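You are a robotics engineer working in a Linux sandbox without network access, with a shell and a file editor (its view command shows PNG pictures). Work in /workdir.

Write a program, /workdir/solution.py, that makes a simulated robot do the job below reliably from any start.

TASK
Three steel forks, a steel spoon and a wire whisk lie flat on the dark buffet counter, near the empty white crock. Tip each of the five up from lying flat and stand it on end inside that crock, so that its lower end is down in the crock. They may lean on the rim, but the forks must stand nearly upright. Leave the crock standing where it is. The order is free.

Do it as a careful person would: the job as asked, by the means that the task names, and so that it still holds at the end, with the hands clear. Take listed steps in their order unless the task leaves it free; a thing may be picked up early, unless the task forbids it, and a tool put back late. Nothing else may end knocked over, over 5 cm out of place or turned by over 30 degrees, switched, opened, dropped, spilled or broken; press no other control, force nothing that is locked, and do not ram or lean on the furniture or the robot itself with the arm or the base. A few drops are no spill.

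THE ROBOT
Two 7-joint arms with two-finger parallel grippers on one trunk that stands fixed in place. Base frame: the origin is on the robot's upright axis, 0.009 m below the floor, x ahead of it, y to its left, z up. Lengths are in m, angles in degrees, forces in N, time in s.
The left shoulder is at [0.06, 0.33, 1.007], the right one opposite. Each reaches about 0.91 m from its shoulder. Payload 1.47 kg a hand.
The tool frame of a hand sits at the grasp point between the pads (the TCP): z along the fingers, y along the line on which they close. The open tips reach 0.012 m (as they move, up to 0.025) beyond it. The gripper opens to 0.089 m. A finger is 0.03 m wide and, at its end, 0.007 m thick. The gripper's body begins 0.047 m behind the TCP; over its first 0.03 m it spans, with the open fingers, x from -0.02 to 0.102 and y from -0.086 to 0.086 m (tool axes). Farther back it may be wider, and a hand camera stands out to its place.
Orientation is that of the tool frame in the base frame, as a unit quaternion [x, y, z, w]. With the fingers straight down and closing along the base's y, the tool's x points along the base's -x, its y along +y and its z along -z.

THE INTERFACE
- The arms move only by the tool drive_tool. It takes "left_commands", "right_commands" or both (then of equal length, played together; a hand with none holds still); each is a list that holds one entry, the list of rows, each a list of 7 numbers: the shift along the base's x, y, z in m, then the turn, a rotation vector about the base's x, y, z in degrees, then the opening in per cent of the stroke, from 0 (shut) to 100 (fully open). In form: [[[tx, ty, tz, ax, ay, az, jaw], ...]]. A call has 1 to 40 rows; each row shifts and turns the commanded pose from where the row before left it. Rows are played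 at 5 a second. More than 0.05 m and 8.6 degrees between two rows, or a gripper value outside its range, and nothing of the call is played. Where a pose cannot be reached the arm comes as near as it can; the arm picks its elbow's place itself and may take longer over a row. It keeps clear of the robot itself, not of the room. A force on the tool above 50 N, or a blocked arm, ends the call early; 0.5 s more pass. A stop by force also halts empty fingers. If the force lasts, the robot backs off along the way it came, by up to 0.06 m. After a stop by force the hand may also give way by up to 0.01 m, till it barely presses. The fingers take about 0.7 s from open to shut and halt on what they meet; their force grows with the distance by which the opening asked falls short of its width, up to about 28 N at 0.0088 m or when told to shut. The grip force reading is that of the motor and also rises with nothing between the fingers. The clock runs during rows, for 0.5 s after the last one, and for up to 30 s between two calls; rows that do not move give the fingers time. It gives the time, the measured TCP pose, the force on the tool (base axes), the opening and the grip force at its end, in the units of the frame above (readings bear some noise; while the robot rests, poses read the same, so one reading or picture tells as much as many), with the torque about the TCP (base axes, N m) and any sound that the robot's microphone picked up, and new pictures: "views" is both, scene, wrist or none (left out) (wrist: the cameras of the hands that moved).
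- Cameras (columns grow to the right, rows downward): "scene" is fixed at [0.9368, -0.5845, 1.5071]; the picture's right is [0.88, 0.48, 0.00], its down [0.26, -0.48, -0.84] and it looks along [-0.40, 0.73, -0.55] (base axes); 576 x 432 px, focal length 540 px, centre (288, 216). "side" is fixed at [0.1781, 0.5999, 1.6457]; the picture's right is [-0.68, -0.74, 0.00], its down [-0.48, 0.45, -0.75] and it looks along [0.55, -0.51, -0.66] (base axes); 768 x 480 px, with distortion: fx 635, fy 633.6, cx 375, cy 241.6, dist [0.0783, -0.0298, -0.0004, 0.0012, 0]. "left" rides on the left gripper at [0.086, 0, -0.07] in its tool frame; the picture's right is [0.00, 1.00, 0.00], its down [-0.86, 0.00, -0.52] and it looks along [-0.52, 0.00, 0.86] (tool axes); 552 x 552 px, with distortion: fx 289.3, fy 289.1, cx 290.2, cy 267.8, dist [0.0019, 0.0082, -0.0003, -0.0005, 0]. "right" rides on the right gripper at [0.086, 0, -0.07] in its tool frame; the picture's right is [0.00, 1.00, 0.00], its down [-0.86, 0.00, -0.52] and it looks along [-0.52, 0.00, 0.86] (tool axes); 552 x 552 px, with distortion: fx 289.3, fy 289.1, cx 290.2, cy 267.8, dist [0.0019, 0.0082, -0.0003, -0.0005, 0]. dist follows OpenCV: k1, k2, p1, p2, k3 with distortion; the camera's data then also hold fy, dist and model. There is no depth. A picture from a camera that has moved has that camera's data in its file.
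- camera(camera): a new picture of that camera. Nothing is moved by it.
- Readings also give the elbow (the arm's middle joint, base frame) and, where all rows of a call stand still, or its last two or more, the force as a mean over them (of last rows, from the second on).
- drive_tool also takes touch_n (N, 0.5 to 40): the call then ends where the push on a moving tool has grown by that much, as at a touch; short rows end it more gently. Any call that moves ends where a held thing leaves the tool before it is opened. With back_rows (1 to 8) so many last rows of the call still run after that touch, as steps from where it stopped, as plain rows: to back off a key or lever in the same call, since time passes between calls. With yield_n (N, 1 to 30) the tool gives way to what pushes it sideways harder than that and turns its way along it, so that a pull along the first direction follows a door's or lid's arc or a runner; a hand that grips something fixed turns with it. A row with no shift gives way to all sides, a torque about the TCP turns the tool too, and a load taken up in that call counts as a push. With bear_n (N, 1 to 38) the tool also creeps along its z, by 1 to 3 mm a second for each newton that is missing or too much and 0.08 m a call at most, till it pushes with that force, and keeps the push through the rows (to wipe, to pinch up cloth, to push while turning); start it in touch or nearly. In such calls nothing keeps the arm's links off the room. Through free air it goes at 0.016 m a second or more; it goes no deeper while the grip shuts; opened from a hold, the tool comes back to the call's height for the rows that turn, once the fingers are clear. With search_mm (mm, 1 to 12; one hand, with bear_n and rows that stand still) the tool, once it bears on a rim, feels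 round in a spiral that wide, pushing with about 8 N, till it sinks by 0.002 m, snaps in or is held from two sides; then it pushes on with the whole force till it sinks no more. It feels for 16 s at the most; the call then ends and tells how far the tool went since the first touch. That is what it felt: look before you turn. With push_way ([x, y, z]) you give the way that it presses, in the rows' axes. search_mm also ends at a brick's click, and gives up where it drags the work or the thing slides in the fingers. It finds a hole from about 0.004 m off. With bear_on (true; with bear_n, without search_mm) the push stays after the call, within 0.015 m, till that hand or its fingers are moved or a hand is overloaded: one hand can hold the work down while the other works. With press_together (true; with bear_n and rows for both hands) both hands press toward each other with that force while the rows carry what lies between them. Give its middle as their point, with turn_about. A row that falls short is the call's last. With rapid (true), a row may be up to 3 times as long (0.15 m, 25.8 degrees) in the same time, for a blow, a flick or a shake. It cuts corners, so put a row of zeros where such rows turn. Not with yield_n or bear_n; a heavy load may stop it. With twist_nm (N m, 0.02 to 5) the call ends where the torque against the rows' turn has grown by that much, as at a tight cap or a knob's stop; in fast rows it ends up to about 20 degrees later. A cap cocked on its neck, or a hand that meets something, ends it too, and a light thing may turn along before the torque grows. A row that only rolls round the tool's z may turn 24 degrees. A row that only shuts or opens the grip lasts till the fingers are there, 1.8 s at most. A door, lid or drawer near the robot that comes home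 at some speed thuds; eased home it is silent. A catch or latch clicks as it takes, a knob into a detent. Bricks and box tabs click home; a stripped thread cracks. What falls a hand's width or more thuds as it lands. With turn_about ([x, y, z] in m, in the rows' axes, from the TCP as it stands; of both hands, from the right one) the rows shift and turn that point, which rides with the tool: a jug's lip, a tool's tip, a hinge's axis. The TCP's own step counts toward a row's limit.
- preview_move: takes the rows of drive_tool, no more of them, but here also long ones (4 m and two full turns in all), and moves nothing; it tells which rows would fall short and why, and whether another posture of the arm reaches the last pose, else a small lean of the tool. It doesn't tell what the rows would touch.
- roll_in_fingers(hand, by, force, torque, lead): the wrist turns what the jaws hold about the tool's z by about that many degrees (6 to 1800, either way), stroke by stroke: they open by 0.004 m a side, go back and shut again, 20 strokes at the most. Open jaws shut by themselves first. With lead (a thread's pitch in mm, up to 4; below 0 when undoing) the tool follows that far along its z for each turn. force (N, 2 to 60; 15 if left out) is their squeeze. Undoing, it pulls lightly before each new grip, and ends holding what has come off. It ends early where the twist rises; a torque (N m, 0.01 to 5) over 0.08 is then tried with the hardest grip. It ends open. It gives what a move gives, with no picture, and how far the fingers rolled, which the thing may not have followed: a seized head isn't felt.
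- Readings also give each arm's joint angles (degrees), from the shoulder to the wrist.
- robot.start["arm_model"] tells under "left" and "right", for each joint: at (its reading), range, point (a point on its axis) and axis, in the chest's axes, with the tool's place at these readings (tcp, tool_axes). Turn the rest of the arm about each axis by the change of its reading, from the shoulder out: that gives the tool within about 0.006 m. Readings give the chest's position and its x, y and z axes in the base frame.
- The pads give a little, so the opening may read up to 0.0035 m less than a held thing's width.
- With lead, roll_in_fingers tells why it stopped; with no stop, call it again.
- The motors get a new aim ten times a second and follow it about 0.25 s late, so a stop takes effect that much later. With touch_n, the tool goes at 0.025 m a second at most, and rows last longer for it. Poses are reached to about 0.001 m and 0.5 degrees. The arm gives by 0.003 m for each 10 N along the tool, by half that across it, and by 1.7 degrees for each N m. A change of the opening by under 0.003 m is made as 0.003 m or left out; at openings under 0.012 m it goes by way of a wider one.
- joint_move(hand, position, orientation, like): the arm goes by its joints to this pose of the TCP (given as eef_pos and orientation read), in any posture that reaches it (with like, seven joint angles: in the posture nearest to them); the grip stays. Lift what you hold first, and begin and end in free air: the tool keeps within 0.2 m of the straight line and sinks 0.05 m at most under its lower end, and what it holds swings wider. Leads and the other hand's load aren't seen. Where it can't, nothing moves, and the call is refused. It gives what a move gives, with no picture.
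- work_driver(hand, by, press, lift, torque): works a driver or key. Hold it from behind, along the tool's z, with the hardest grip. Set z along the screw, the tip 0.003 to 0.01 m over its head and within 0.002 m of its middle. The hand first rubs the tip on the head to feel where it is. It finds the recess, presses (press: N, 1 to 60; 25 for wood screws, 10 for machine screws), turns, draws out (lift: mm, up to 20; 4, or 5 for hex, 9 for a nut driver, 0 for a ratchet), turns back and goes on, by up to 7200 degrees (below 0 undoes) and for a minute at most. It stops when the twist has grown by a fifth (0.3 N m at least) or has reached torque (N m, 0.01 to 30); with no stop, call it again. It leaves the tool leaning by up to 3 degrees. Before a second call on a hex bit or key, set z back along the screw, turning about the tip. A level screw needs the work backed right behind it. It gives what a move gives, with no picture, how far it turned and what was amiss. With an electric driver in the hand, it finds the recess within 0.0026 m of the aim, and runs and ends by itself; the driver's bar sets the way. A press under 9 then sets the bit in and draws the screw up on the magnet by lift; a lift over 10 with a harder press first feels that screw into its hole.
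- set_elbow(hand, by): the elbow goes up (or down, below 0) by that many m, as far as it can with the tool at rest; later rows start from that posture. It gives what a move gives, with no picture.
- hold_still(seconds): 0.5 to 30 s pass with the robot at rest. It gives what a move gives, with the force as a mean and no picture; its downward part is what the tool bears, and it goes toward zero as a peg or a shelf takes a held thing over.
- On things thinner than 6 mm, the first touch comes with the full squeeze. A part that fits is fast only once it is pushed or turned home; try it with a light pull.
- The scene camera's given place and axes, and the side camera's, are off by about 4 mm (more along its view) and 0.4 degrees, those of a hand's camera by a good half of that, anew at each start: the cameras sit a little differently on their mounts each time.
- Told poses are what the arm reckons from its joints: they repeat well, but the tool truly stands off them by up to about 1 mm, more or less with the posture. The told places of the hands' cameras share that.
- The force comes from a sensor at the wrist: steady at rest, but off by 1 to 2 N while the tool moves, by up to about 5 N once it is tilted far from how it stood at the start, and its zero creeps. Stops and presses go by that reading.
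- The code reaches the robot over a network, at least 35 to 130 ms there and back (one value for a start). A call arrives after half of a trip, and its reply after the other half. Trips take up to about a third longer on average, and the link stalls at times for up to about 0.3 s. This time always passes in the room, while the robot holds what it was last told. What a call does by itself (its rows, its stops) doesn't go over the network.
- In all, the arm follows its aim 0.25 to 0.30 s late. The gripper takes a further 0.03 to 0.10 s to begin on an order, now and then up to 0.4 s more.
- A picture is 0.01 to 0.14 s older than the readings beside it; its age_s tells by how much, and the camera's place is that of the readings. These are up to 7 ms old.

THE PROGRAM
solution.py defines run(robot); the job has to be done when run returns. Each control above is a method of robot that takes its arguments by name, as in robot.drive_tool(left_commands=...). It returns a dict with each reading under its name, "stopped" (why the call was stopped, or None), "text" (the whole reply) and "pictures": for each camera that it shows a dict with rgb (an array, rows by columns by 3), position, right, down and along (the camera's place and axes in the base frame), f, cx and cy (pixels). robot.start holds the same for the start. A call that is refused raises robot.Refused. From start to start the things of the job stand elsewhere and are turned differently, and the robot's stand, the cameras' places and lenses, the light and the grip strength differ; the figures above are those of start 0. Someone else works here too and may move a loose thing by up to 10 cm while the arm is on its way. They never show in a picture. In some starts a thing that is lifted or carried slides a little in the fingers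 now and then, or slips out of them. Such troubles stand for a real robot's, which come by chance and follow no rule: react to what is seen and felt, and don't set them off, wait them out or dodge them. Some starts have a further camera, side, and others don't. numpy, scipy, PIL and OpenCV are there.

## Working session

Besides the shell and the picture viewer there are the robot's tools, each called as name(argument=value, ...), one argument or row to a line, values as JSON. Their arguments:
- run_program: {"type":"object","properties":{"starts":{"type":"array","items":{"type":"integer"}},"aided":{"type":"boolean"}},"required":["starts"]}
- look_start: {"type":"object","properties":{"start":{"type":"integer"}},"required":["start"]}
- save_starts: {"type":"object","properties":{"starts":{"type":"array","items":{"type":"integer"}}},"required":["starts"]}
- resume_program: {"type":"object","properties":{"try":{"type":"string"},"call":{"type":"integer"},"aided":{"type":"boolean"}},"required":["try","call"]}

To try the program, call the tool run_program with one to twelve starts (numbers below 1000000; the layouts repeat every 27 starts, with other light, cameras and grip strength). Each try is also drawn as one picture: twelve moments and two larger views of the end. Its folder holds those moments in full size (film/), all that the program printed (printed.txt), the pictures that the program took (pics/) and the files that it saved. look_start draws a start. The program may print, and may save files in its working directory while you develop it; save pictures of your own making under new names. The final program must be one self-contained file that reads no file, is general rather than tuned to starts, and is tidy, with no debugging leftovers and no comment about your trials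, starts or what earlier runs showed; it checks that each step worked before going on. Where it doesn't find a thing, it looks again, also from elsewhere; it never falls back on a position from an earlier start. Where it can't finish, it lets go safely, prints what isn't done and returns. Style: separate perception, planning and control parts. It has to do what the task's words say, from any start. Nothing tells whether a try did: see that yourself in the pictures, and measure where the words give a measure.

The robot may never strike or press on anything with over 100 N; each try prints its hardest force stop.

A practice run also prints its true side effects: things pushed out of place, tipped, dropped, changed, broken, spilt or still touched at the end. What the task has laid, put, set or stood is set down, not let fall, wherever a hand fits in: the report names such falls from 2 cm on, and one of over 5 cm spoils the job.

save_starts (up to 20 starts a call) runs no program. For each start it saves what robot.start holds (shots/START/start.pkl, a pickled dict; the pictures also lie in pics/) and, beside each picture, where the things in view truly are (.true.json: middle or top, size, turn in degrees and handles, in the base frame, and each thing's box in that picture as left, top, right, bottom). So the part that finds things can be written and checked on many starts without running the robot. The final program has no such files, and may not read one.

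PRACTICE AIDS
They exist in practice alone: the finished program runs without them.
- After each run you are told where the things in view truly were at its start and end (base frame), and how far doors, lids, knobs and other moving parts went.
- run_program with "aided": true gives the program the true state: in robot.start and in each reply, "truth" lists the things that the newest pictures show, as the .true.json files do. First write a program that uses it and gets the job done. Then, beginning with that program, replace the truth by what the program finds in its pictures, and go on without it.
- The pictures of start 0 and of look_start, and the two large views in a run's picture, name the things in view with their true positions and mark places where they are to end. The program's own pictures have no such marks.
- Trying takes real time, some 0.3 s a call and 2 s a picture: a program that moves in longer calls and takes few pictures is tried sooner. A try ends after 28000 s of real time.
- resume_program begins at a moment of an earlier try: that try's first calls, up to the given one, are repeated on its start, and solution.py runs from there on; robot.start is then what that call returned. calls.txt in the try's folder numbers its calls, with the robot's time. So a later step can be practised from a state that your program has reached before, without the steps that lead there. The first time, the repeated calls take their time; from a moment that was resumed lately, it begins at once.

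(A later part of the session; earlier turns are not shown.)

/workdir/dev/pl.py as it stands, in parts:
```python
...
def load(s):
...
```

```bash
cd /workdir; cat > dev/g.sh <<'E'
#!/bin/bash
# g.sh RUN  -> summary lines
for d in /workdir/runs/$1*; do echo "== $(basename $d)"; grep -v '^      [0-9]' $d/printed.txt | grep -v '^$' | cut -c1-${2:-260}; done
E
chmod +x dev/g.sh; dev/g.sh 011
```

```text
== 011_start0
# survey crock [0.8817 0.0678 0.8579] edge 0.25 -3 w [0.765, 0.306, 0.858] -149 s0.80 | f [0.705, 0.148, 0.858] -3 s0.88 | f [0.742, -0.008, 0.858] -2 s0.81 | f [0.701, 0.079, 0.858] -3 s0.73 | s [0.724, -0.11, 0.858] 20 s0.73
# aim s [0.724, -0.11, 0.858] 20 s0.73
# pick spoon st -0.066 w 0.016 z0 0.8594
# inspect score 0.59 shift [-2.  2. -2.] turn [-0. -1. -2.] centre [0.768 0.025 1.095] crock [0.8841 0.0638 0.8594] T sp [0.769, 0.027, 1.096] y-3 t92 [1.013, 1.179]
# confirm None T sp [0.895, 0.033, 0.947] y103 t83 [0.863, 1.031]
# aim w [0.757, 0.302, 0.859] -149 s0.80
# pick whisk st 0.040 w 0.0441 z0 0.8594
# inspect score 0.74 shift [ 1. -1. -4.] turn [ 1. -5.  0.] centre [0.767 0.021 1.155] crock [0.8881 0.0707 0.8594] T sp [0.895, 0.033, 0.947] y103 t83 [0.863, 1.031]; wh [0.767, 0.026, 1.152] y-98 t89 [1.007, 1.297]
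# confirm None T sp [0.895, 0.033, 0.947] y102 t83 [0.862, 1.031]; wh [0.914, 0.091, 1.006] y11 t72 [0.858, 1.154]
# aim f [0.706, 0.148, 0.859] -3 s0.88
# pick fork st -0.068 w 0.0163 z0 0.8594
# inspect score 0.58 shift [-1.  2. -1.] turn [-0.  1. -1.] centre [0.796 0.015 1.095] crock [0.8853 0.0656 0.8594] T fo [0.796, 0.017, 1.096] y44 t91 [1.011, 1.181]; sp [0.895, 0.033, 0.947] y102 t83 [0.862, 1.031]; wh [0.914, 0.091, 1.006] y11 t72 [0.858, 1.
# confirm None T fo [0.843, 0.081, 0.949] y-17 t99 [0.864, 1.034]; sp [0.895, 0.033, 0.947] y102 t83 [0.862, 1.031]; wh [0.914, 0.091, 1.006] y11 t72 [0.858, 1.154]
Trying again: no grasp was found for the fork
# survey crock [0.8803 0.0678 0.8594] edge 0.248 -3 f [0.742, -0.008, 0.859] -2 s0.81 | f [0.701, 0.079, 0.859] -3 s0.67
Trying again: no grasp was found for the fork
# survey crock [0.8805 0.0677 0.8594] edge 0.25 -3 f [0.742, -0.008, 0.859] -2 s0.79 | f [0.701, 0.079, 0.859] -3 s0.67
Trying again: no grasp was found for the fork
# survey crock [0.8804 0.0678 0.8594] edge 0.25 -3 f [0.742, -0.008, 0.859] -2 s0.80 | f [0.701, 0.079, 0.859] -3 s0.68
Trying again: no grasp was found for the fork
# survey crock [0.8801 0.0679 0.8594] edge 0.25 -3 f [0.742, -0.008, 0.859] -2 s0.80 | f [0.701, 0.079, 0.859] -3 s0.67
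Trying again: no grasp was found for the fork
# survey crock [0.88   0.0679 0.8594] edge 0.248 -3 f [0.742, -0.008, 0.859] -2 s0.80 | f [0.701, 0.079, 0.859] -3 s0.68
# survey crock [0.8805 0.0679 0.8594] edge 0.25 -3 f [0.742, -0.008, 0.859] -2 s0.81 | f [0.701, 0.079, 0.859] -3 s0.68
== 011_start16
# survey crock [0.787  0.3064 0.8567] edge 0.25 6 w [0.66, 0.51, 0.857] 41 s0.78 | f [0.607, 0.287, 0.857] 6 s0.81 | f [0.599, 0.356, 0.857] 6 s0.80 | s [0.658, 0.12, 0.857] -168 s0.72 | f [0.633, 0.235, 0.857] -169 s0.71
# aim s [0.655, 0.119, 0.857] -168 s0.72
# pick spoon st 0.066 w 0.0361 z0 0.8532
# inspect score 0.72 shift [1. 1. 0.] turn [ 0. -3. -0.] centre [0.767 0.248 1.088] crock [0.784  0.3097 0.8532] T sp [0.768, 0.248, 1.085] y-138 t92 [1.002, 1.168]
# confirm None T sp [0.791, 0.3, 0.927] y-97 t123 [0.853, 1.001]
# aim w [0.653, 0.502, 0.853] 40 s0.78
# pick whisk st 0.040 w 0.0407 z0 0.8532
# inspect score 0.57 shift [-0. -2.  1.] turn [  2. -12.  -4.] centre [0.711 0.232 1.147] crock [0.7813 0.3078 0.8532] T sp [0.791, 0.3, 0.927] y-97 t123 [0.853, 1.001]; wh [0.713, 0.233, 1.154] y-166 t96 [1.007, 1.301]
# confirm None T sp [0.795, 0.3, 0.927] y-95 t123 [0.853, 1.001]; wh [0.803, 0.33, 0.989] y29 t58 [0.851, 1.127]
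# aim f [0.603, 0.286, 0.853] 6 s0.81
# pick fork st -0.068 w 0.0163 z0 0.8532
# inspect score 0.48 shift [ 3. -1.  0.] turn [ 0.  1. -0.] centre [0.657 0.253 1.085] crock [0.783  0.3084 0.8532] T fo [0.657, 0.251, 1.086] y-52 t91 [1.001, 1.171]; sp [0.795, 0.3, 0.927] y-95 t123 [0.853, 1.001]; wh [0.803, 0.33, 0.989] y29 t58 [0.851, 1.1
# confirm None T fo [0.756, 0.339, 0.944] y-42 t98 [0.858, 1.029]; sp [0.795, 0.3, 0.927] y-95 t123 [0.853, 1.001]; wh [0.803, 0.33, 0.989] y29 t58 [0.851, 1.127]
# aim f [0.596, 0.356, 0.853] 6 s0.80
# pick fork st -0.068 w 0.0163 z0 0.8532
Trying again: stopped (left hand): the held thing left the tool; the commanded pose is now the measured one
# survey crock [0.7889 0.3072 0.8532] edge 0.255 6 f [0.605, 0.349, 0.853] -8 s0.86 | f [0.632, 0.235, 0.853] -168 s0.77
# aim f [0.605, 0.348, 0.853] -8 s0.86
# pick fork st -0.068 w 0.0163 z0 0.8532
Trying again: the left arm could not move: it found no way there; nothing moved
== 011_start4
# survey crock [ 0.7895 -0.3262  0.8609] edge 0.25 -39 w [0.798, -0.121, 0.861] -47 s0.71 | f [0.693, -0.158, 0.861] -39 s0.83 | f [0.551, -0.323, 0.861] 38 s0.79 | f [0.649, -0.213, 0.861] -39 s0.78 | s [0.646, -0.416, 0.861] 146 s0.78
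Trying again: the spoon is no longer where it was
# survey crock [ 0.7903 -0.3266  0.8593] edge 0.25 -39 w [0.805, -0.125, 0.859] -47 s0.74 | f [0.693, -0.158, 0.859] -39 s0.86 | s [0.716, -0.447, 0.859] 144 s0.77 | f [0.551, -0.323, 0.859] 38 s0.71 | f [0.649, -0.213, 0.859] -39 s0.68
# aim s [0.713, -0.444, 0.859] 144 s0.77
# pick spoon st 0.066 w 0.036 z0 0.8578
# inspect score 0.58 shift [-5.  0.  0.] turn [-1. -2.  1.] centre [ 0.772 -0.389  1.086] crock [ 0.7915 -0.325   0.8578] T sp [0.772, -0.39, 1.089] y71 t89 [1.006, 1.172]
Trying again: stopped (right hand): the held thing left the tool; the commanded pose is now the measured one
# survey crock [ 0.7918 -0.3272  0.8578] edge 0.253 -39 w [0.805, -0.125, 0.858] -47 s0.74 | f [0.693, -0.158, 0.858] -39 s0.86 | f [0.551, -0.323, 0.858] 38 s0.73 | f [0.649, -0.213, 0.858] -39 s0.68
# aim w [0.804, -0.122, 0.858] -47 s0.74
Trying again: the fingers came down on something
# survey crock [ 0.7914 -0.3271  0.8578] edge 0.25 -39 w [0.805, -0.125, 0.858] -47 s0.74 | f [0.693, -0.158, 0.858] -39 s0.85 | f [0.551, -0.323, 0.858] 38 s0.72 | f [0.649, -0.213, 0.858] -39 s0.68
# aim w [0.804, -0.123, 0.858] -47 s0.74
Trying again: the fingers came down on something
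# survey crock [ 0.7918 -0.3272  0.8578] edge 0.253 -39 w [0.805, -0.125, 0.858] -47 s0.75 | f [0.694, -0.158, 0.858] -39 s0.86 | f [0.551, -0.323, 0.858] 38 s0.72 | f [0.649, -0.213, 0.858] -39 s0.68
# aim w [0.804, -0.123, 0.858] -47 s0.75
Trying again: the fingers came down on something
# survey crock [ 0.7918 -0.327   0.8578] edge 0.253 -39 w [0.805, -0.125, 0.858] -47 s0.75 | f [0.694, -0.158, 0.858] -39 s0.85 | f [0.551, -0.324, 0.858] 38 s0.72 | f [0.65, -0.213, 0.858] -39 s0.68
# aim w [0.804, -0.123, 0.858] -47 s0.75
Trying again: the fingers came down on something
# survey crock [ 0.7917 -0.327   0.8578] edge 0.25 -39 w [0.806, -0.125, 0.858] -47 s0.73 | f [0.693, -0.158, 0.858] -39 s0.85 | f [0.551, -0.323, 0.858] 38 s0.71 | f [0.649, -0.213, 0.858] -39 s0.67
# aim w [0.804, -0.123, 0.858] -47 s0.73
Trying again: the fingers came down on something
# survey crock [ 0.7915 -0.3269  0.8578] edge 0.25 -39 w [0.806, -0.125, 0.858] -47 s0.75 | f [0.693, -0.158, 0.858] -39 s0.85 | f [0.551, -0.324, 0.858] 38 s0.71 | f [0.649, -0.213, 0.858] -39 s0.67
# aim w [0.804, -0.123, 0.858] -47 s0.75
Trying again: the fingers came down on something
# survey crock [ 0.7917 -0.3272  0.8578] edge 0.25 -39 w [0.805, -0.125, 0.858] -47 s0.73 | f [0.693, -0.158, 0.858] -39 s0.84 | f [0.551, -0.323, 0.858] 38 s0.71 | f [0.649, -0.213, 0.858] -39 s0.66
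# survey crock [ 0.792  -0.3274  0.8578] edge 0.253 -39 w [0.805, -0.125, 0.858] -47 s0.76 | f [0.693, -0.158, 0.858] -39 s0.86 | f [0.551, -0.324, 0.858] 38 s0.72 | f [0.649, -0.213, 0.858] -39 s0.68
== 011_start9
# survey crock [0.7944 0.2565 0.8426] edge 0.25 6 w [0.648, 0.412, 0.843] 6 s0.91 | f [0.607, 0.31, 0.843] 5 s0.82 | f [0.618, 0.15, 0.843] 18 s0.80 | f [0.613, 0.24, 0.843] 6 s0.75 | s [0.692, 0.035, 0.843] 4 s0.73
# aim s [0.737, 0.032, 0.843] 4 s0.73
Trying again: the fingers missed the spoon
# survey crock [0.7934 0.2563 0.8425] edge 0.25 6 w [0.647, 0.413, 0.843] 7 s0.93 | f [0.606, 0.31, 0.843] 6 s0.85 | s [0.747, 0.036, 0.843] 2 s0.81 | f [0.618, 0.15, 0.843] 18 s0.79 | f [0.613, 0.24, 0.843] 6 s0.66
# aim s [0.748, 0.035, 0.843] 2 s0.81
# pick spoon st -0.066 w 0.0163 z0 0.8425
# inspect score 0.55 shift [-4. -2.  0.] turn [-1.  1. -1.] centre [0.677 0.201 1.079] crock [0.7954 0.2634 0.8425] T sp [0.676, 0.2, 1.077] y-41 t92 [0.994, 1.16]
# confirm None T sp [0.814, 0.232, 0.929] y131 t77 [0.846, 1.011]
# aim w [0.648, 0.412, 0.843] 7 s0.93
# pick whisk st 0.040 w 0.0414 z0 0.8425
# inspect score 0.45 shift [ 3. -1. -3.] turn [-1.  2.  4.] centre [0.712 0.187 1.14 ] crock [0.7964 0.2661 0.8425] T sp [0.814, 0.232, 0.929] y131 t77 [0.846, 1.011]; wh [0.705, 0.19, 1.155] y11 t74 [1.009, 1.302]
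# confirm None T sp [0.815, 0.232, 0.929] y132 t77 [0.846, 1.011]; wh [0.819, 0.279, 0.978] y23 t55 [0.844, 1.111]
# aim f [0.607, 0.307, 0.843] 6 s0.85
# pick fork st -0.068 w 0.0167 z0 0.8425
Trying again: the left arm could not move: it found no way there; nothing moved
```

```bash
cd /workdir && sed -n 1,200p runs/011_start9/printed.txt | grep -v '^$' | cut -c1-200 | sed -n 12,102p; tail -3 runs/011_start9/calls.txt | cut -c1-400
```

```text
      12 drive l {'views': 'wrist'} t 20.8 [0.5921, 0.0238, 1.0631] F [0.7, 0.1, -0.1] w 0.0889 q [26, 4, 8, 110, -31, 36, 49]  
# survey crock [0.7944 0.2565 0.8426] edge 0.25 6 w [0.648, 0.412, 0.843] 6 s0.91 | f [0.607, 0.31, 0.843] 5 s0.82 | f [0.618, 0.15, 0.843] 18 s0.80 | f [0.613, 0.24, 0.843] 6 s0.75 | s [0.692, 0.035,
      13 joint l {} t 28.1 [0.6199, 0.0305, 0.9298] F [0.5, -0.4, 0.1] w 0.0889 q [39, 18, -8, 113, -66, 24, 91]  
      14 drive l {} t 29.8 [0.6197, 0.0303, 0.9301] F [0.4, -0.2, 0.0] w 0.0327 q [39, 18, -8, 113, -66, 24, 91]  
      15 drive l {'touch_n': 5} t 32.0 [0.6197, 0.0301, 0.8924] F [0.4, -0.1, -0.1] w 0.0327 q [40, 22, -10, 113, -72, 22, 99]  
      16 drive l {'views': 'wrist'} t 32.9 [0.6196, 0.0301, 0.8925] F [0.5, -0.2, -0.2] w 0.0327 q [40, 22, -10, 113, -72, 22, 99]  
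# aim s [0.737, 0.032, 0.843] 4 s0.73
      17 drive l {'touch_n': 3} t 37.6 [0.6657, 0.0271, 0.8786] F [0.6, -0.3, -0.1] w 0.0327 q [37, 30, -9, 104, -68, 20, 94]  
      18 drive l {'touch_n': 1.5} t 40.5 [0.6657, 0.0273, 0.8701] F [0.5, 0.0, 0.4] w 0.0327 q [37, 31, -10, 104, -70, 20, 96]  stopped in row 11 (left hand): the force on the tool changed by as much 
      19 drive l {'bear_n': 2} t 42.7 [0.6668, 0.0259, 0.8728] F [1.1, -0.3, 4.1] w 0.0 q [37, 31, -10, 103, -70, 20, 96]  
      20 drive l {} t 44.0 [0.6646, 0.0269, 0.8726] F [0.5, -0.4, -0.2] w 0.0 q [37, 30, -10, 104, -70, 20, 96]  stopped in row 3 (left hand): the held thing left the tool; the commanded pose is now t
      21 drive l {} t 45.6 [0.6647, 0.027, 0.8727] F [0.7, -0.4, 0.0] w 0.0327 q [37, 30, -10, 104, -70, 20, 96]  
      22 drive l {} t 47.1 [0.665, 0.0273, 0.9305] F [0.6, -0.3, -0.3] w 0.0327 q [35, 24, -6, 104, -61, 24, 86]  
Trying again: the fingers missed the spoon
      23 drive l {} t 48.7 [0.6652, 0.0271, 0.9305] F [0.5, -0.3, -0.3] w 0.0885 q [35, 24, -6, 104, -61, 24, 86]  
      24 joint l {} t 50.5 [0.5798, 0.2314, 1.0008] F [0.5, 0.1, -0.1] w 0.0885 q [20, -8, -7, 132, -34, 27, 43]  
      25 joint l {} t 52.7 [0.5051, 0.423, 1.0632] F [0.1, -0.3, 0.0] w 0.0885 q [-1, -29, -13, 143, 12, 30, -28]  
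      26 drive l {'views': 'wrist'} t 53.6 [0.5054, 0.4226, 1.063] F [0.5, -0.2, -0.2] w 0.0885 q [-1, -29, -13, 143, 12, 30, -28]  
      27 joint l {} t 55.5 [0.526, 0.2233, 1.0625] F [0.3, 0.1, -0.1] w 0.0885 q [0, -28, 13, 149, -4, 10, 13]  
      28 drive l {'views': 'wrist'} t 56.3 [0.5259, 0.2234, 1.0624] F [0.4, -0.1, -0.2] w 0.0885 q [0, -28, 13, 150, -4, 10, 13]  
      29 joint l {} t 57.9 [0.5433, 0.0647, 1.0627] F [0.4, -0.5, 0.1] w 0.0885 q [28, -8, 4, 124, -30, 33, 48]  
      30 drive l {'views': 'wrist'} t 58.8 [0.5431, 0.0647, 1.0625] F [0.3, -0.3, -0.2] w 0.0885 q [28, -8, 4, 124, -30, 33, 48]  
# survey crock [0.7934 0.2563 0.8425] edge 0.25 6 w [0.647, 0.413, 0.843] 7 s0.93 | f [0.606, 0.31, 0.843] 6 s0.85 | s [0.747, 0.036, 0.843] 2 s0.81 | f [0.618, 0.15, 0.843] 18 s0.79 | f [0.613, 0.24,
      31 joint l {} t 65.7 [0.6749, 0.0326, 0.9302] F [0.7, -0.2, 0.0] w 0.0885 q [40, 26, -14, 104, -55, 19, 79]  
      32 drive l {} t 67.4 [0.6749, 0.0328, 0.9301] F [0.7, -0.3, 0.0] w 0.0338 q [40, 26, -14, 104, -55, 19, 79]  
      33 drive l {'touch_n': 5} t 69.6 [0.6751, 0.0332, 0.8925] F [0.4, -0.2, 0.4] w 0.0338 q [43, 30, -18, 104, -61, 16, 88]  
      34 drive l {'views': 'wrist'} t 70.5 [0.675, 0.033, 0.8925] F [0.4, -0.1, 0.1] w 0.0338 q [43, 30, -18, 104, -61, 16, 88]  
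# aim s [0.748, 0.035, 0.843] 2 s0.81
      35 drive l {'touch_n': 3} t 72.4 [0.6762, 0.0316, 0.8787] F [0.5, 0.0, 0.1] w 0.0338 q [43, 32, -19, 103, -62, 15, 89]  
      36 drive l {'touch_n': 1.5} t 75.2 [0.6758, 0.031, 0.8698] F [0.2, -0.2, 0.3] w 0.0338 q [44, 33, -20, 103, -63, 14, 90]  stopped in row 11 (left hand): the force on the tool changed by as much 
      37 drive l {'bear_n': 2} t 77.8 [0.6783, 0.0328, 0.8702] F [0.1, 1.0, 3.6] w 0.0163 q [43, 33, -19, 103, -62, 14, 90]  
      38 drive l {} t 79.1 [0.6771, 0.0313, 0.8717] F [0.5, -0.3, -0.5] w 0.0163 q [43, 33, -19, 103, -62, 14, 89]  
      39 drive l {} t 80.8 [0.6761, 0.0328, 0.9059] F [0.6, -0.3, -0.3] w 0.0163 q [42, 28, -17, 104, -59, 17, 84]  
# pick spoon st -0.066 w 0.0163 z0 0.8425
      40 joint l {} t 82.5 [0.6617, 0.0711, 0.9527] F [0.1, -0.3, -0.3] w 0.0163 q [36, 19, -12, 109, -23, 21, 98]  
      41 joint l {} t 84.1 [0.6561, 0.1289, 1.0105] F [0.2, -0.3, -0.6] w 0.0163 q [26, 9, -8, 113, 11, 24, 109]  
      42 joint l {} t 85.8 [0.6454, 0.2036, 1.0272] F [0.3, -0.1, -0.5] w 0.0163 q [17, 2, -7, 121, 56, 22, 109] [-7, 0, 7, 0, 0, 0, 0] 
      43 joint l {} t 87.1 [0.6565, 0.2135, 1.1471] F [0.2, 0.0, -0.9] w 0.0163 q [15, -2, -8, 108, 37, 37, 128] [-7, 0, 7, 0, 0, 0, 0] 
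      44 drive l {'views': 'wrist'} t 88.0 [0.6561, 0.2128, 1.1473] F [0.3, -0.2, -0.9] w 0.0163 q [15, -2, -8, 109, 37, 36, 128]  
      45 drive r {'views': 'wrist'} t 89.0 [0.6094, -0.2225, 1.2632] F [0.0, 0.2, 0.4] w 0.0889 q [-11, 5, -1, 86, 65, 85, -89]  
# inspect score 0.55 shift [-4. -2.  0.] turn [-1.  1. -1.] centre [0.677 0.201 1.079] crock [0.7954 0.2634 0.8425] T sp [0.676, 0.2, 1.077] y-41 t92 [0.994, 1.16]
      46 joint l {} t 90.7 [0.7814, 0.2553, 1.1448] F [0.0, -0.2, -0.1] w 0.0163 q [0, 21, 3, 81, 25, 38, 144]  
      47 drive l {'touch_n': 2.5} t 96.8 [0.7913, 0.2379, 1.0119] F [0.6, -0.2, -0.3] w 0.0163 q [6, 28, 0, 88, 20, 26, 145]  
      48 drive l {'touch_n': 1.0} t 99.8 [0.7913, 0.2368, 1.0028] F [0.7, -0.1, 0.2] w 0.0163 q [6, 28, 0, 89, 20, 25, 145]  stopped in row 12 (left hand): the force on the tool changed by as much as 
      49 drive l {} t 101.2 [0.7913, 0.2368, 1.0029] F [0.5, -0.2, 0.0] w 0.0251 q [6, 28, 0, 89, 20, 25, 145]  
      50 drive l {} t 104.3 [0.7167, 0.2527, 1.0869] F [0.6, 0.0, -0.4] w 0.0251 q [7, 10, -2, 101, 18, 32, 147]  
      51 drive l {'views': 'wrist'} t 105.2 [0.7169, 0.2527, 1.0869] F [0.3, 0.0, -0.1] w 0.0251 q [7, 10, -2, 101, 18, 32, 147]  
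      52 drive r {'views': 'wrist'} t 106.1 [0.6094, -0.2226, 1.2632] F [-0.2, 0.0, 0.3] w 0.0889 q [-11, 5, -1, 86, 65, 85, -89]  
# confirm None T sp [0.814, 0.232, 0.929] y131 t77 [0.846, 1.011]
      53 joint l {} t 108.0 [0.7078, 0.3047, 1.0391] F [0.4, -0.3, -0.1] w 0.0251 q [0, 15, 0, 95, 12, 45, 97]  
      54 joint l {} t 109.9 [0.6973, 0.3598, 0.9864] F [0.2, 0.0, 0.2] w 0.0251 q [-4, 23, 0, 88, 6, 57, 47]  
      55 joint l {} t 111.7 [0.6872, 0.4178, 0.9319] F [0.1, -0.1, 0.4] w 0.0251 q [-8, 34, 1, 75, -1, 71, -1]  
      56 drive l {} t 113.3 [0.6872, 0.4179, 0.9319] F [0.0, -0.1, 0.3] w 0.0631 q [-8, 34, 1, 75, -1, 71, -1]  
      57 drive l {'views': 'wrist'} t 114.2 [0.6872, 0.4179, 0.932] F [0.0, -0.1, 0.4] w 0.0631 q [-8, 34, 1, 75, -1, 71, -1]  
# aim w [0.648, 0.412, 0.843] 7 s0.93
      58 drive l {'touch_n': 3} t 117.5 [0.6877, 0.4157, 0.8721] F [-0.1, 0.1, 0.5] w 0.0631 q [-9, 37, 1, 81, 0, 62, -1]  
      59 drive l {} t 119.2 [0.6877, 0.4157, 0.872] F [0.0, 0.1, 0.7] w 0.0414 q [-9, 37, 1, 81, 0, 62, -1]  
      60 drive l {} t 120.4 [0.6873, 0.4155, 0.8754] F [0.1, -0.3, -0.3] w 0.0414 q [-9, 36, 1, 81, 0, 62, -1]  
      61 drive l {} t 121.9 [0.6888, 0.4166, 0.9077] F [0.0, 0.0, -0.2] w 0.0414 q [-9, 36, 1, 77, 0, 68, -1]  
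# pick whisk st 0.040 w 0.0414 z0 0.8425
      62 joint l {} t 123.5 [0.6922, 0.4188, 0.9868] F [0.0, -0.2, -0.4] w 0.0414 q [-5, 14, -3, 108, -9, 30, 7] [-3, 0, 4, 0, -2, 0, 1] 
      63 joint l {} t 125.2 [0.6889, 0.4131, 1.0419] F [0.5, -1.4, -1.0] w 0.0414 q [-1, 7, -10, 128, -12, -13, 6] [-1, 0, 2, 0, 3, 0, -3] 
      64 joint l {} t 127.5 [0.6805, 0.4083, 1.0575] F [0.4, -0.4, -0.9] w 0.0365 q [40, 54, -77, 124, -24, -78, 62] [-60, -33, 80, 6, -2, 19, -50] 
      65 joint l {} t 129.4 [0.6943, 0.3034, 1.116] F [0.7, -0.1, -1.2] w 0.0365 q [43, 20, -40, 129, 10, -54, 9]  
      66 joint l {} t 131.1 [0.7106, 0.1907, 1.1775] F [0.3, -0.2, -1.1] w 0.0365 q [21, 12, -2, 118, 23, -38, -17]  
      67 drive l {'views': 'wrist'} t 131.9 [0.7108, 0.1908, 1.1775] F [0.4, -0.2, -1.1] w 0.0365 q [21, 12, -2, 118, 23, -38, -17]  
      68 drive r {'views': 'wrist'} t 132.8 [0.6094, -0.2226, 1.2632] F [-0.1, 0.0, 0.0] w 0.0889 q [-11, 5, -1, 86, 65, 85, -89]  
# inspect score 0.45 shift [ 3. -1. -3.] turn [-1.  2.  4.] centre [0.712 0.187 1.14 ] crock [0.7964 0.2661 0.8425] T sp [0.814, 0.232, 0.929] y131 t77 [0.846, 1.011]; wh [0.705, 0.19, 1.155] y11 t74 
      69 joint l {} t 134.6 [0.784, 0.2666, 1.1755] F [0.2, -0.2, -1.1] w 0.0365 q [6, 22, -1, 106, -1, -35, -2]  
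      70 drive l {'touch_n': 2.5} t 141.7 [0.832, 0.2999, 1.0363] F [0.4, -0.3, -0.9] w 0.0365 q [-7, 36, 8, 98, -12, -27, 12]  
      71 drive l {'touch_n': 1.0} t 147.1 [0.8323, 0.2994, 1.0144] F [0.0, -0.9, -0.9] w 0.0365 q [-6, 39, 8, 98, -11, -30, 12]  stopped in row 24 (left hand): the force on the tool changed by as much
      72 drive l {} t 148.7 [0.8323, 0.2998, 1.0147] F [0.5, -0.2, -0.3] w 0.0619 q [-6, 39, 8, 98, -11, -30, 12]  
      73 drive l {} t 152.0 [0.7342, 0.31, 1.0808] F [0.3, -0.1, -0.1] w 0.0619 q [-14, 16, 11, 121, -18, -30, 18]  
      74 drive l {'views': 'wrist'} t 152.8 [0.7345, 0.3103, 1.0807] F [0.6, -0.3, -0.5] w 0.0619 q [-14, 16, 11, 121, -18, -30, 19]  
      75 drive r {'views': 'wrist'} t 153.8 [0.6094, -0.2226, 1.2632] F [-0.1, 0.0, 0.3] w 0.0889 q [-11, 5, -1, 86, 65, 85, -89]  
# confirm None T sp [0.815, 0.232, 0.929] y132 t77 [0.846, 1.011]; wh [0.819, 0.279, 0.978] y23 t55 [0.844, 1.111]
      76 joint l {} t 155.5 [0.6363, 0.3103, 1.0004] F [0.6, -0.3, -0.3] w 0.0619 q [-2, 5, 11, 142, 21, -31, -9]  
      77 joint l {} t 157.3 [0.5326, 0.3022, 0.9303] F [0.4, -0.2, 0.1] w 0.0619 q [5, -5, 16, 150, 71, -18, -49] [4, 0, -4, -1, 2, 0, -3] 
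      78 drive l {} t 159.0 [0.5326, 0.3023, 0.9301] F [0.5, -0.3, 0.0] w 0.0327 q [5, -5, 16, 150, 71, -18, -49]  
      79 drive l {'touch_n': 5} t 161.2 [0.5324, 0.303, 0.8918] F [0.5, -0.4, 0.0] w 0.0327 q [7, 0, 10, 156, 41, -24, -22]  
      80 drive l {'views': 'wrist'} t 162.1 [0.5323, 0.303, 0.8919] F [0.5, -0.2, 0.0] w 0.0327 q [7, 0, 10, 156, 40, -24, -22]  
# aim f [0.607, 0.307, 0.843] 6 s0.85
      81 drive l {'touch_n': 3} t 164.0 [0.5337, 0.3001, 0.8788] F [0.4, -0.2, -0.1] w 0.0327 q [6, 4, 10, 156, 36, -28, -17]  
      82 drive l {'touch_n': 1.5} t 167.1 [0.5334, 0.2997, 0.8686] F [0.3, -0.5, 0.1] w 0.0327 q [6, 6, 10, 156, 33, -30, -14]  stopped in row 12 (left hand): the force on the tool changed by as much 
      83 drive l {'bear_n': 2} t 169.1 [0.534, 0.2994, 0.8692] F [-0.5, -0.7, 2.7] w 0.0167 q [6, 6, 10, 156, 35, -29, -16]  
      84 drive l {} t 170.4 [0.5334, 0.3001, 0.8723] F [0.4, 0.0, -0.3] w 0.0167 q [7, 5, 10, 156, 36, -28, -17]  
      85 drive l {} t 172.1 [0.5333, 0.2992, 0.9054] F [0.4, -0.3, -0.4] w 0.0167 q [9, -1, 11, 154, 50, -23, -30]  
# pick fork st -0.068 w 0.0167 z0 0.8425
Trying again: the left arm could not move: it found no way there; nothing moved
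83 169.1 s drive_tool
84 170.4 s drive_tool
85 172.1 s drive_tool
```

View /workdir/runs/011_start9/film.png

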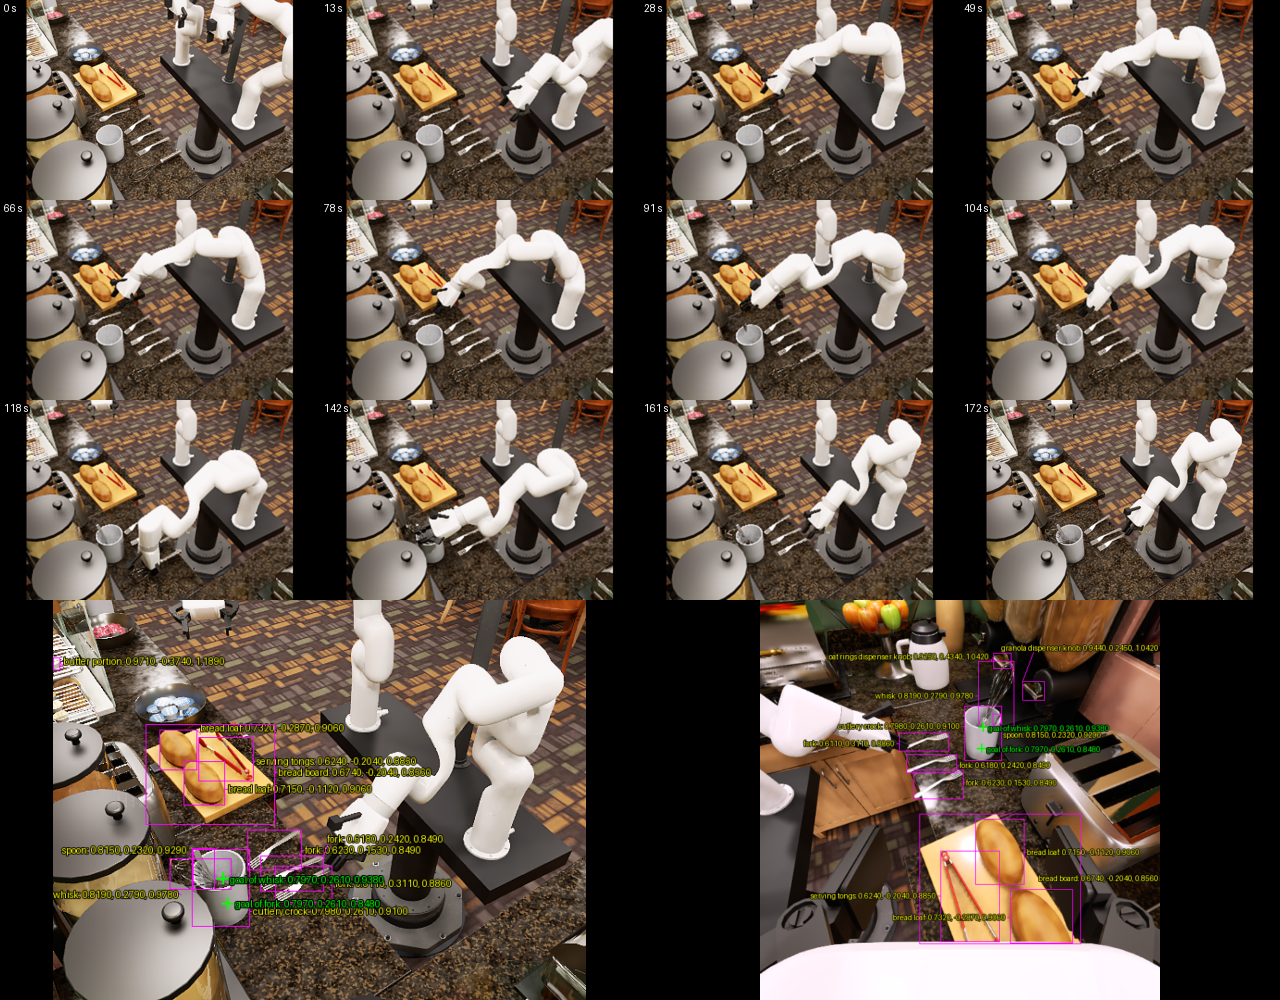

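```bash
cd /workdir && python3 - <<'E'
import pickle,numpy as np
d=pickle.load(open('shots/9/start.pkl','rb')); m=d['arm_model']['left']; print(m['range'])
E
grep -h "joint" runs/011_*/printed.txt | grep -E '\] \[' | cut -c1-200 | head -30; grep -B12 "Trying" runs/011_start16/printed.txt | cut -c1-190; grep -B8 -m3 "Trying" runs/011_start4/printed.txt | cut -c1-190 | tail -19
```

```text
[[-175.0, 175.0], [-116.0, 118.0], [-175.0, 175.0], [-3.0, 181.0], [-175.0, 175.0], [-95.0, 178.0], [-175.0, 175.0]]
      9 joint l {} t 16.7 [0.6104, 0.0447, 1.0742] F [-0.3, -0.1, -0.1] w 0.0887 q [21, 1, 5, 120, -29, 14, 35] [5, 0, -5, 0, 0, 0, -1] 
      57 joint l {} t 113.2 [0.7622, 0.125, 1.0367] F [-0.4, 0.1, 0.1] w 0.0695 q [-5, 26, 28, 105, 23, -11, 95] [0, 0, -3, 1, -13, 0, 13] 
      58 joint l {} t 115.2 [0.6949, 0.1352, 1.0037] F [0.0, -0.2, -0.2] w 0.0695 q [10, 14, 4, 118, -26, -3, 89] [-1, 0, 1, 0, -4, 0, 3] 
      82 joint l {} t 170.4 [0.6769, 0.191, 1.1043] F [-0.6, -0.1, 0.2] w 0.0887 q [41, 3, -29, 111, 17, 25, 75] [-6, 0, 6, 0, -1, 0, 1] 
      86 joint l {} t 176.7 [0.6123, 0.0768, 1.0795] F [-0.3, 0.4, 0.3] w 0.0887 q [12, -2, 11, 123, -20, 12, 24] [10, 0, -10, 0, -1, 0, 1] 
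      94 joint l {} t 198.5 [0.6129, 0.0763, 1.0794] F [-0.4, 0.1, 0.2] w 0.0887 q [13, -2, 10, 123, -21, 12, 25] [9, 0, -9, 0, -1, 0, 1] 
      102 joint l {} t 222.1 [0.611, 0.0773, 1.0797] F [-0.4, 0.3, 0.1] w 0.0887 q [12, -2, 12, 123, -20, 12, 24] [11, 0, -11, 0, -2, 0, 2] 
      110 joint l {} t 244.8 [0.6102, 0.0764, 1.0794] F [-0.6, 0.2, 0.1] w 0.0887 q [12, -2, 12, 123, -21, 12, 25] [10, 0, -10, 0, -1, 0, 1] 
      118 joint l {} t 269.8 [0.6101, 0.0781, 1.0794] F [-0.6, -0.3, -0.2] w 0.0887 q [11, -3, 13, 123, -21, 12, 25] [12, 0, -12, 0, -1, 0, 1] 
      126 joint l {} t 286.4 [0.6123, 0.0764, 1.0798] F [-1.0, -0.2, 0.3] w 0.0887 q [13, -2, 11, 123, -22, 12, 26] [9, 0, -10, 0, 0, 0, 0] 
      5 joint r {} t 10.5 [0.6181, -0.1893, 1.2744] F [0.1, 0.0, 0.0] w 0.0888 q [-8, 8, 0, 81, 65, 85, -86] [-3, 0, 3, 0, 0, 0, 0] 
      25 joint l {} t 51.1 [0.6488, 0.2179, 1.0396] F [-0.5, -0.5, -0.3] w 0.0361 q [20, 8, 2, 107, -49, 52, -94] [4, 0, -4, 0, 1, 0, -1] 
      26 joint l {} t 52.8 [0.7504, 0.2333, 1.1588] F [-0.4, -0.2, -0.5] w 0.0361 q [20, 27, -3, 64, -36, 66, -116] [3, 0, -4, 0, 2, 0, -1] 
      45 joint l {} t 88.5 [0.6814, 0.5132, 1.0007] F [-0.2, -0.1, -0.7] w 0.0407 q [-9, 15, -6, 105, -12, 32, 26] [-3, 0, 3, 0, -2, 0, 1] 
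      47 joint l {} t 92.4 [0.6604, 0.4629, 1.068] F [-1.6, -0.8, 0.4] w 0.0407 q [34, 50, -78, 125, -28, -79, 60] [-59, -32, 78, 6, -3, 20, -45] 
      62 joint l {} t 124.7 [0.5324, 0.2791, 0.9404] F [-0.8, -0.2, 0.7] w 0.0665 q [-42, -18, 53, 157, 9, -9, 14] [-1, 0, -4, 0, -21, 0, 16] 
      72 joint l {} t 142.8 [0.6418, 0.3016, 1.0424] F [-1.1, 0.2, 1.2] w 0.0163 q [-18, 1, 12, 117, 53, 41, 98] [11, 0, -11, 0, 0, 0, 0] 
      93 joint l {} t 183.6 [0.5524, 0.3586, 0.96] F [-0.8, 0.4, 1.2] w 0.0 q [-3, -12, 2, 149, 15, 5, -46] [5, -1, -7, -4, -1, 6, -20] stopped (left hand): the held thing left the tool; the commanded
      102 joint l {} t 202.5 [0.5322, 0.3594, 0.9414] F [-0.2, 0.2, 1.4] w 0.0888 q [-18, -4, -6, 142, -93, -22, 70] [-6, 0, 6, 1, 2, 0, -1] 
      5 joint l {} t 10.0 [0.6371, 0.1726, 1.2759] F [0.1, -0.1, -0.1] w 0.0889 q [-7, 13, 1, 74, 64, 85, -85] [-4, 0, 5, 0, -1, -1, 0] 
      8 joint r {} t 15.2 [0.6169, -0.0351, 1.0762] F [-0.5, -0.5, 0.0] w 0.0889 q [30, 7, 2, 104, -31, 40, 51] [5, 0, -5, 0, 1, -1, 0] 
      38 joint r {} t 73.5 [0.6647, -0.3993, 1.0254] F [-0.2, 0.1, 0.2] w 0.036 q [-5, 12, -2, 99, 4, 51, 105] [-3, 0, 3, 0, -1, 0, 1] 
      39 joint r {} t 75.2 [0.6555, -0.4203, 1.0441] F [-0.6, 1.2, -0.3] w 0.036 q [-17, 8, -2, 106, 48, 52, 94] [-4, 0, 5, 0, -1, 0, 1] 
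      44 joint r {} t 82.7 [0.7328, -0.372, 1.0886] F [-0.2, 0.4, 0.1] w 0.0 q [-15, 19, 9, 84, 15, 50, 18] [-2, -2, 2, 6, 2, -7, -15] stopped (right hand): the held thing left the tool; the commanded
      78 joint r {} t 153.7 [0.6519, -0.2185, 1.0161] F [-0.4, 0.0, -0.1] w 0.0889 q [11, 5, 1, 114, -14, 32, 48] [3, 0, -3, 0, 1, 0, 0] 
      11 joint l {} t 19.2 [0.5917, 0.0253, 1.0632] F [0.6, -0.2, -0.2] w 0.0889 q [25, 4, 8, 110, -31, 36, 49] [9, 0, -9, 0, 1, 0, -1] 
      42 joint l {} t 85.8 [0.6454, 0.2036, 1.0272] F [0.3, -0.1, -0.5] w 0.0163 q [17, 2, -7, 121, 56, 22, 109] [-7, 0, 7, 0, 0, 0, 0] 
      43 joint l {} t 87.1 [0.6565, 0.2135, 1.1471] F [0.2, 0.0, -0.9] w 0.0163 q [15, -2, -8, 108, 37, 37, 128] [-7, 0, 7, 0, 0, 0, 0] 
      62 joint l {} t 123.5 [0.6922, 0.4188, 0.9868] F [0.0, -0.2, -0.4] w 0.0414 q [-5, 14, -3, 108, -9, 30, 7] [-3, 0, 4, 0, -2, 0, 1] 
      63 joint l {} t 125.2 [0.6889, 0.4131, 1.0419] F [0.5, -1.4, -1.0] w 0.0414 q [-1, 7, -10, 128, -12, -13, 6] [-1, 0, 2, 0, 3, 0, -3] 
      84 joint l {} t 167.7 [0.525, 0.3471, 0.9407] F [-0.8, 0.0, 1.0] w 0.0248 q [-16, -14, 20, 160, 15, -12, -6]  
      85 drive l {} t 169.1 [0.5249, 0.3477, 0.9403] F [-0.7, 0.2, 0.8] w 0.0329 q [-17, -14, 20, 160, 15, -12, -5]  
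      86 drive l {'touch_n': 5} t 171.3 [0.5258, 0.3487, 0.9027] F [-0.9, -0.2, 0.9] w 0.0329 q [-18, -5, 23, 160, 18, -21, -8]  
      87 drive l {'views': 'wrist'} t 172.2 [0.5258, 0.3487, 0.903] F [-0.9, -0.4, 0.8] w 0.0329 q [-18, -5, 23, 160, 19, -21, -8]  
# aim f [0.596, 0.356, 0.853] 6 s0.80
      88 drive l {'touch_n': 3} t 174.1 [0.5227, 0.3468, 0.8897] F [-0.7, -0.2, 0.8] w 0.0329 q [-18, -2, 22, 161, 17, -24, -7]  
      89 drive l {'touch_n': 1.5} t 176.6 [0.5226, 0.347, 0.8823] F [-0.5, -0.3, 0.8] w 0.0329 q [-18, 0, 22, 161, 17, -26, -8]  stopped in row 10 (left hand): the force on the tool changed 
      90 drive l {'bear_n': 2} t 178.9 [0.5225, 0.347, 0.8826] F [-1.3, 0.6, 3.1] w 0.0163 q [-18, 0, 22, 161, 18, -26, -8]  
      91 drive l {} t 180.1 [0.5217, 0.3468, 0.8855] F [-0.9, -0.1, 0.1] w 0.0163 q [-18, -2, 22, 161, 17, -25, -8]  
      92 drive l {} t 181.6 [0.5231, 0.3474, 0.9164] F [-0.7, 0.2, 0.4] w 0.0163 q [-17, -9, 21, 160, 16, -17, -6]  
# pick fork st -0.068 w 0.0163 z0 0.8532
      93 joint l {} t 183.6 [0.5524, 0.3586, 0.96] F [-0.8, 0.4, 1.2] w 0.0 q [-3, -12, 2, 149, 15, 5, -46] [5, -1, -7, -4, -1, 6, -20] stopped (left hand): the held thing left the tool; the
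Trying again: stopped (left hand): the held thing left the tool; the commanded pose is now the measured one
--
      101 joint l {} t 201.1 [0.54, 0.242, 1.0105] F [-0.7, 0.3, 0.9] w 0.0888 q [-5, -19, 10, 146, -67, 6, 68]  
      102 joint l {} t 202.5 [0.5322, 0.3594, 0.9414] F [-0.2, 0.2, 1.4] w 0.0888 q [-18, -4, -6, 142, -93, -22, 70] [-6, 0, 6, 1, 2, 0, -1] 
      103 drive l {} t 204.2 [0.5317, 0.3593, 0.941] F [-0.8, 0.0, 0.8] w 0.0329 q [-18, -4, -6, 142, -94, -22, 70]  
      104 drive l {'touch_n': 5} t 206.6 [0.5322, 0.359, 0.9021] F [-0.7, 0.2, 1.4] w 0.0329 q [-17, 0, -4, 153, -56, -24, 32]  
      105 drive l {'views': 'wrist'} t 207.4 [0.5323, 0.3592, 0.9024] F [-0.8, -0.1, 1.4] w 0.0329 q [-17, 0, -4, 153, -56, -24, 32]  
# aim f [0.605, 0.348, 0.853] -8 s0.86
      106 drive l {'touch_n': 3} t 209.3 [0.5308, 0.3587, 0.8896] F [-0.5, 0.1, 1.1] w 0.0329 q [-17, 2, -3, 154, -49, -26, 26]  
      107 drive l {'touch_n': 1.5} t 211.9 [0.5316, 0.3578, 0.8824] F [-0.3, 0.1, 1.4] w 0.0329 q [-16, 3, -3, 155, -45, -27, 22]  stopped in row 10 (left hand): the force on the tool change
      108 drive l {'bear_n': 2} t 213.9 [0.5316, 0.3578, 0.8827] F [-1.3, 0.0, 4.0] w 0.0163 q [-15, 3, -3, 156, -43, -28, 20]  
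      109 drive l {} t 215.2 [0.5314, 0.3586, 0.885] F [-0.7, 0.1, 0.8] w 0.0163 q [-16, 3, -3, 155, -45, -27, 22]  
      110 drive l {} t 216.7 [0.5317, 0.357, 0.9163] F [-0.3, -0.1, 0.6] w 0.0163 q [-18, -2, -5, 149, -71, -22, 46]  
# pick fork st -0.068 w 0.0163 z0 0.8532
Trying again: the left arm could not move: it found no way there; nothing moved
      38 joint r {} t 73.5 [0.6647, -0.3993, 1.0254] F [-0.2, 0.1, 0.2] w 0.036 q [-5, 12, -2, 99, 4, 51, 105] [-3, 0, 3, 0, -1, 0, 1] 
      39 joint r {} t 75.2 [0.6555, -0.4203, 1.0441] F [-0.6, 1.2, -0.3] w 0.036 q [-17, 8, -2, 106, 48, 52, 94] [-4, 0, 5, 0, -1, 0, 1] 
      40 joint r {} t 77.0 [0.7569, -0.4009, 1.1642] F [-0.7, 1.0, -0.2] w 0.036 q [-19, 28, 4, 62, 35, 67, 117]  
      41 drive r {'views': 'wrist'} t 77.8 [0.7569, -0.401, 1.1641] F [-0.4, 0.7, -0.4] w 0.036 q [-19, 28, 4, 62, 35, 67, 117]  
      42 drive l {'views': 'wrist'} t 78.8 [0.6373, 0.1727, 1.2767] F [0.4, -0.1, -0.3] w 0.0889 q [-7, 13, 1, 74, 64, 85, -84]  
# inspect score 0.58 shift [-5.  0.  0.] turn [-1. -2.  1.] centre [ 0.772 -0.389  1.086] crock [ 0.7915 -0.325   0.8578] T sp [0.772, -0.39, 1.089] y71 t89 [1.006, 1.172]
      43 joint r {} t 80.9 [0.7399, -0.3731, 1.1328] F [-0.8, 0.7, -0.4] w 0.036 q [-18, 20, 9, 77, 24, 57, 62]  
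      44 joint r {} t 82.7 [0.7328, -0.372, 1.0886] F [-0.2, 0.4, 0.1] w 0.0 q [-15, 19, 9, 84, 15, 50, 18] [-2, -2, 2, 6, 2, -7, -15] stopped (right hand): the held thing left the tool; the
Trying again: stopped (right hand): the held thing left the tool; the commanded pose is now the measured one
--
# survey crock [ 0.7918 -0.3272  0.8578] edge 0.253 -39 w [0.805, -0.125, 0.858] -47 s0.74 | f [0.693, -0.158, 0.858] -39 s0.86 | f [0.551, -0.323, 0.858] 38 s0.73 | f [0.649, -0.213, 0.858]
      52 joint r {} t 99.5 [0.6523, -0.2169, 1.0157] F [-0.4, 0.1, 0.1] w 0.0889 q [12, 5, 0, 114, -14, 31, 48]  
      53 joint r {} t 101.8 [0.8291, -0.1531, 0.947] F [-0.5, -0.3, 0.3] w 0.0889 q [17, 58, -4, 42, -9, 59, 69]  
      54 drive r {} t 103.3 [0.8291, -0.1532, 0.9465] F [-0.2, -0.1, 0.1] w 0.0637 q [17, 58, -4, 42, -9, 59, 69]  
      55 drive r {'views': 'wrist'} t 104.1 [0.8291, -0.1532, 0.9466] F [-0.4, -0.3, 0.0] w 0.0637 q [17, 58, -4, 42, -9, 59, 69]  
# aim w [0.804, -0.122, 0.858] -47 s0.74
      56 drive r {'touch_n': 3} t 107.6 [0.8276, -0.1516, 0.8912] F [-0.8, -0.2, 0.6] w 0.064 q [18, 58, -4, 50, -10, 50, 71]  stopped in row 5 (right hand): the force on the tool changed by
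      57 drive r {} t 109.0 [0.8286, -0.151, 0.9461] F [-0.1, 0.2, -0.5] w 0.0637 q [18, 58, -5, 41, -9, 60, 69]  
Trying again: the fingers came down on something
```

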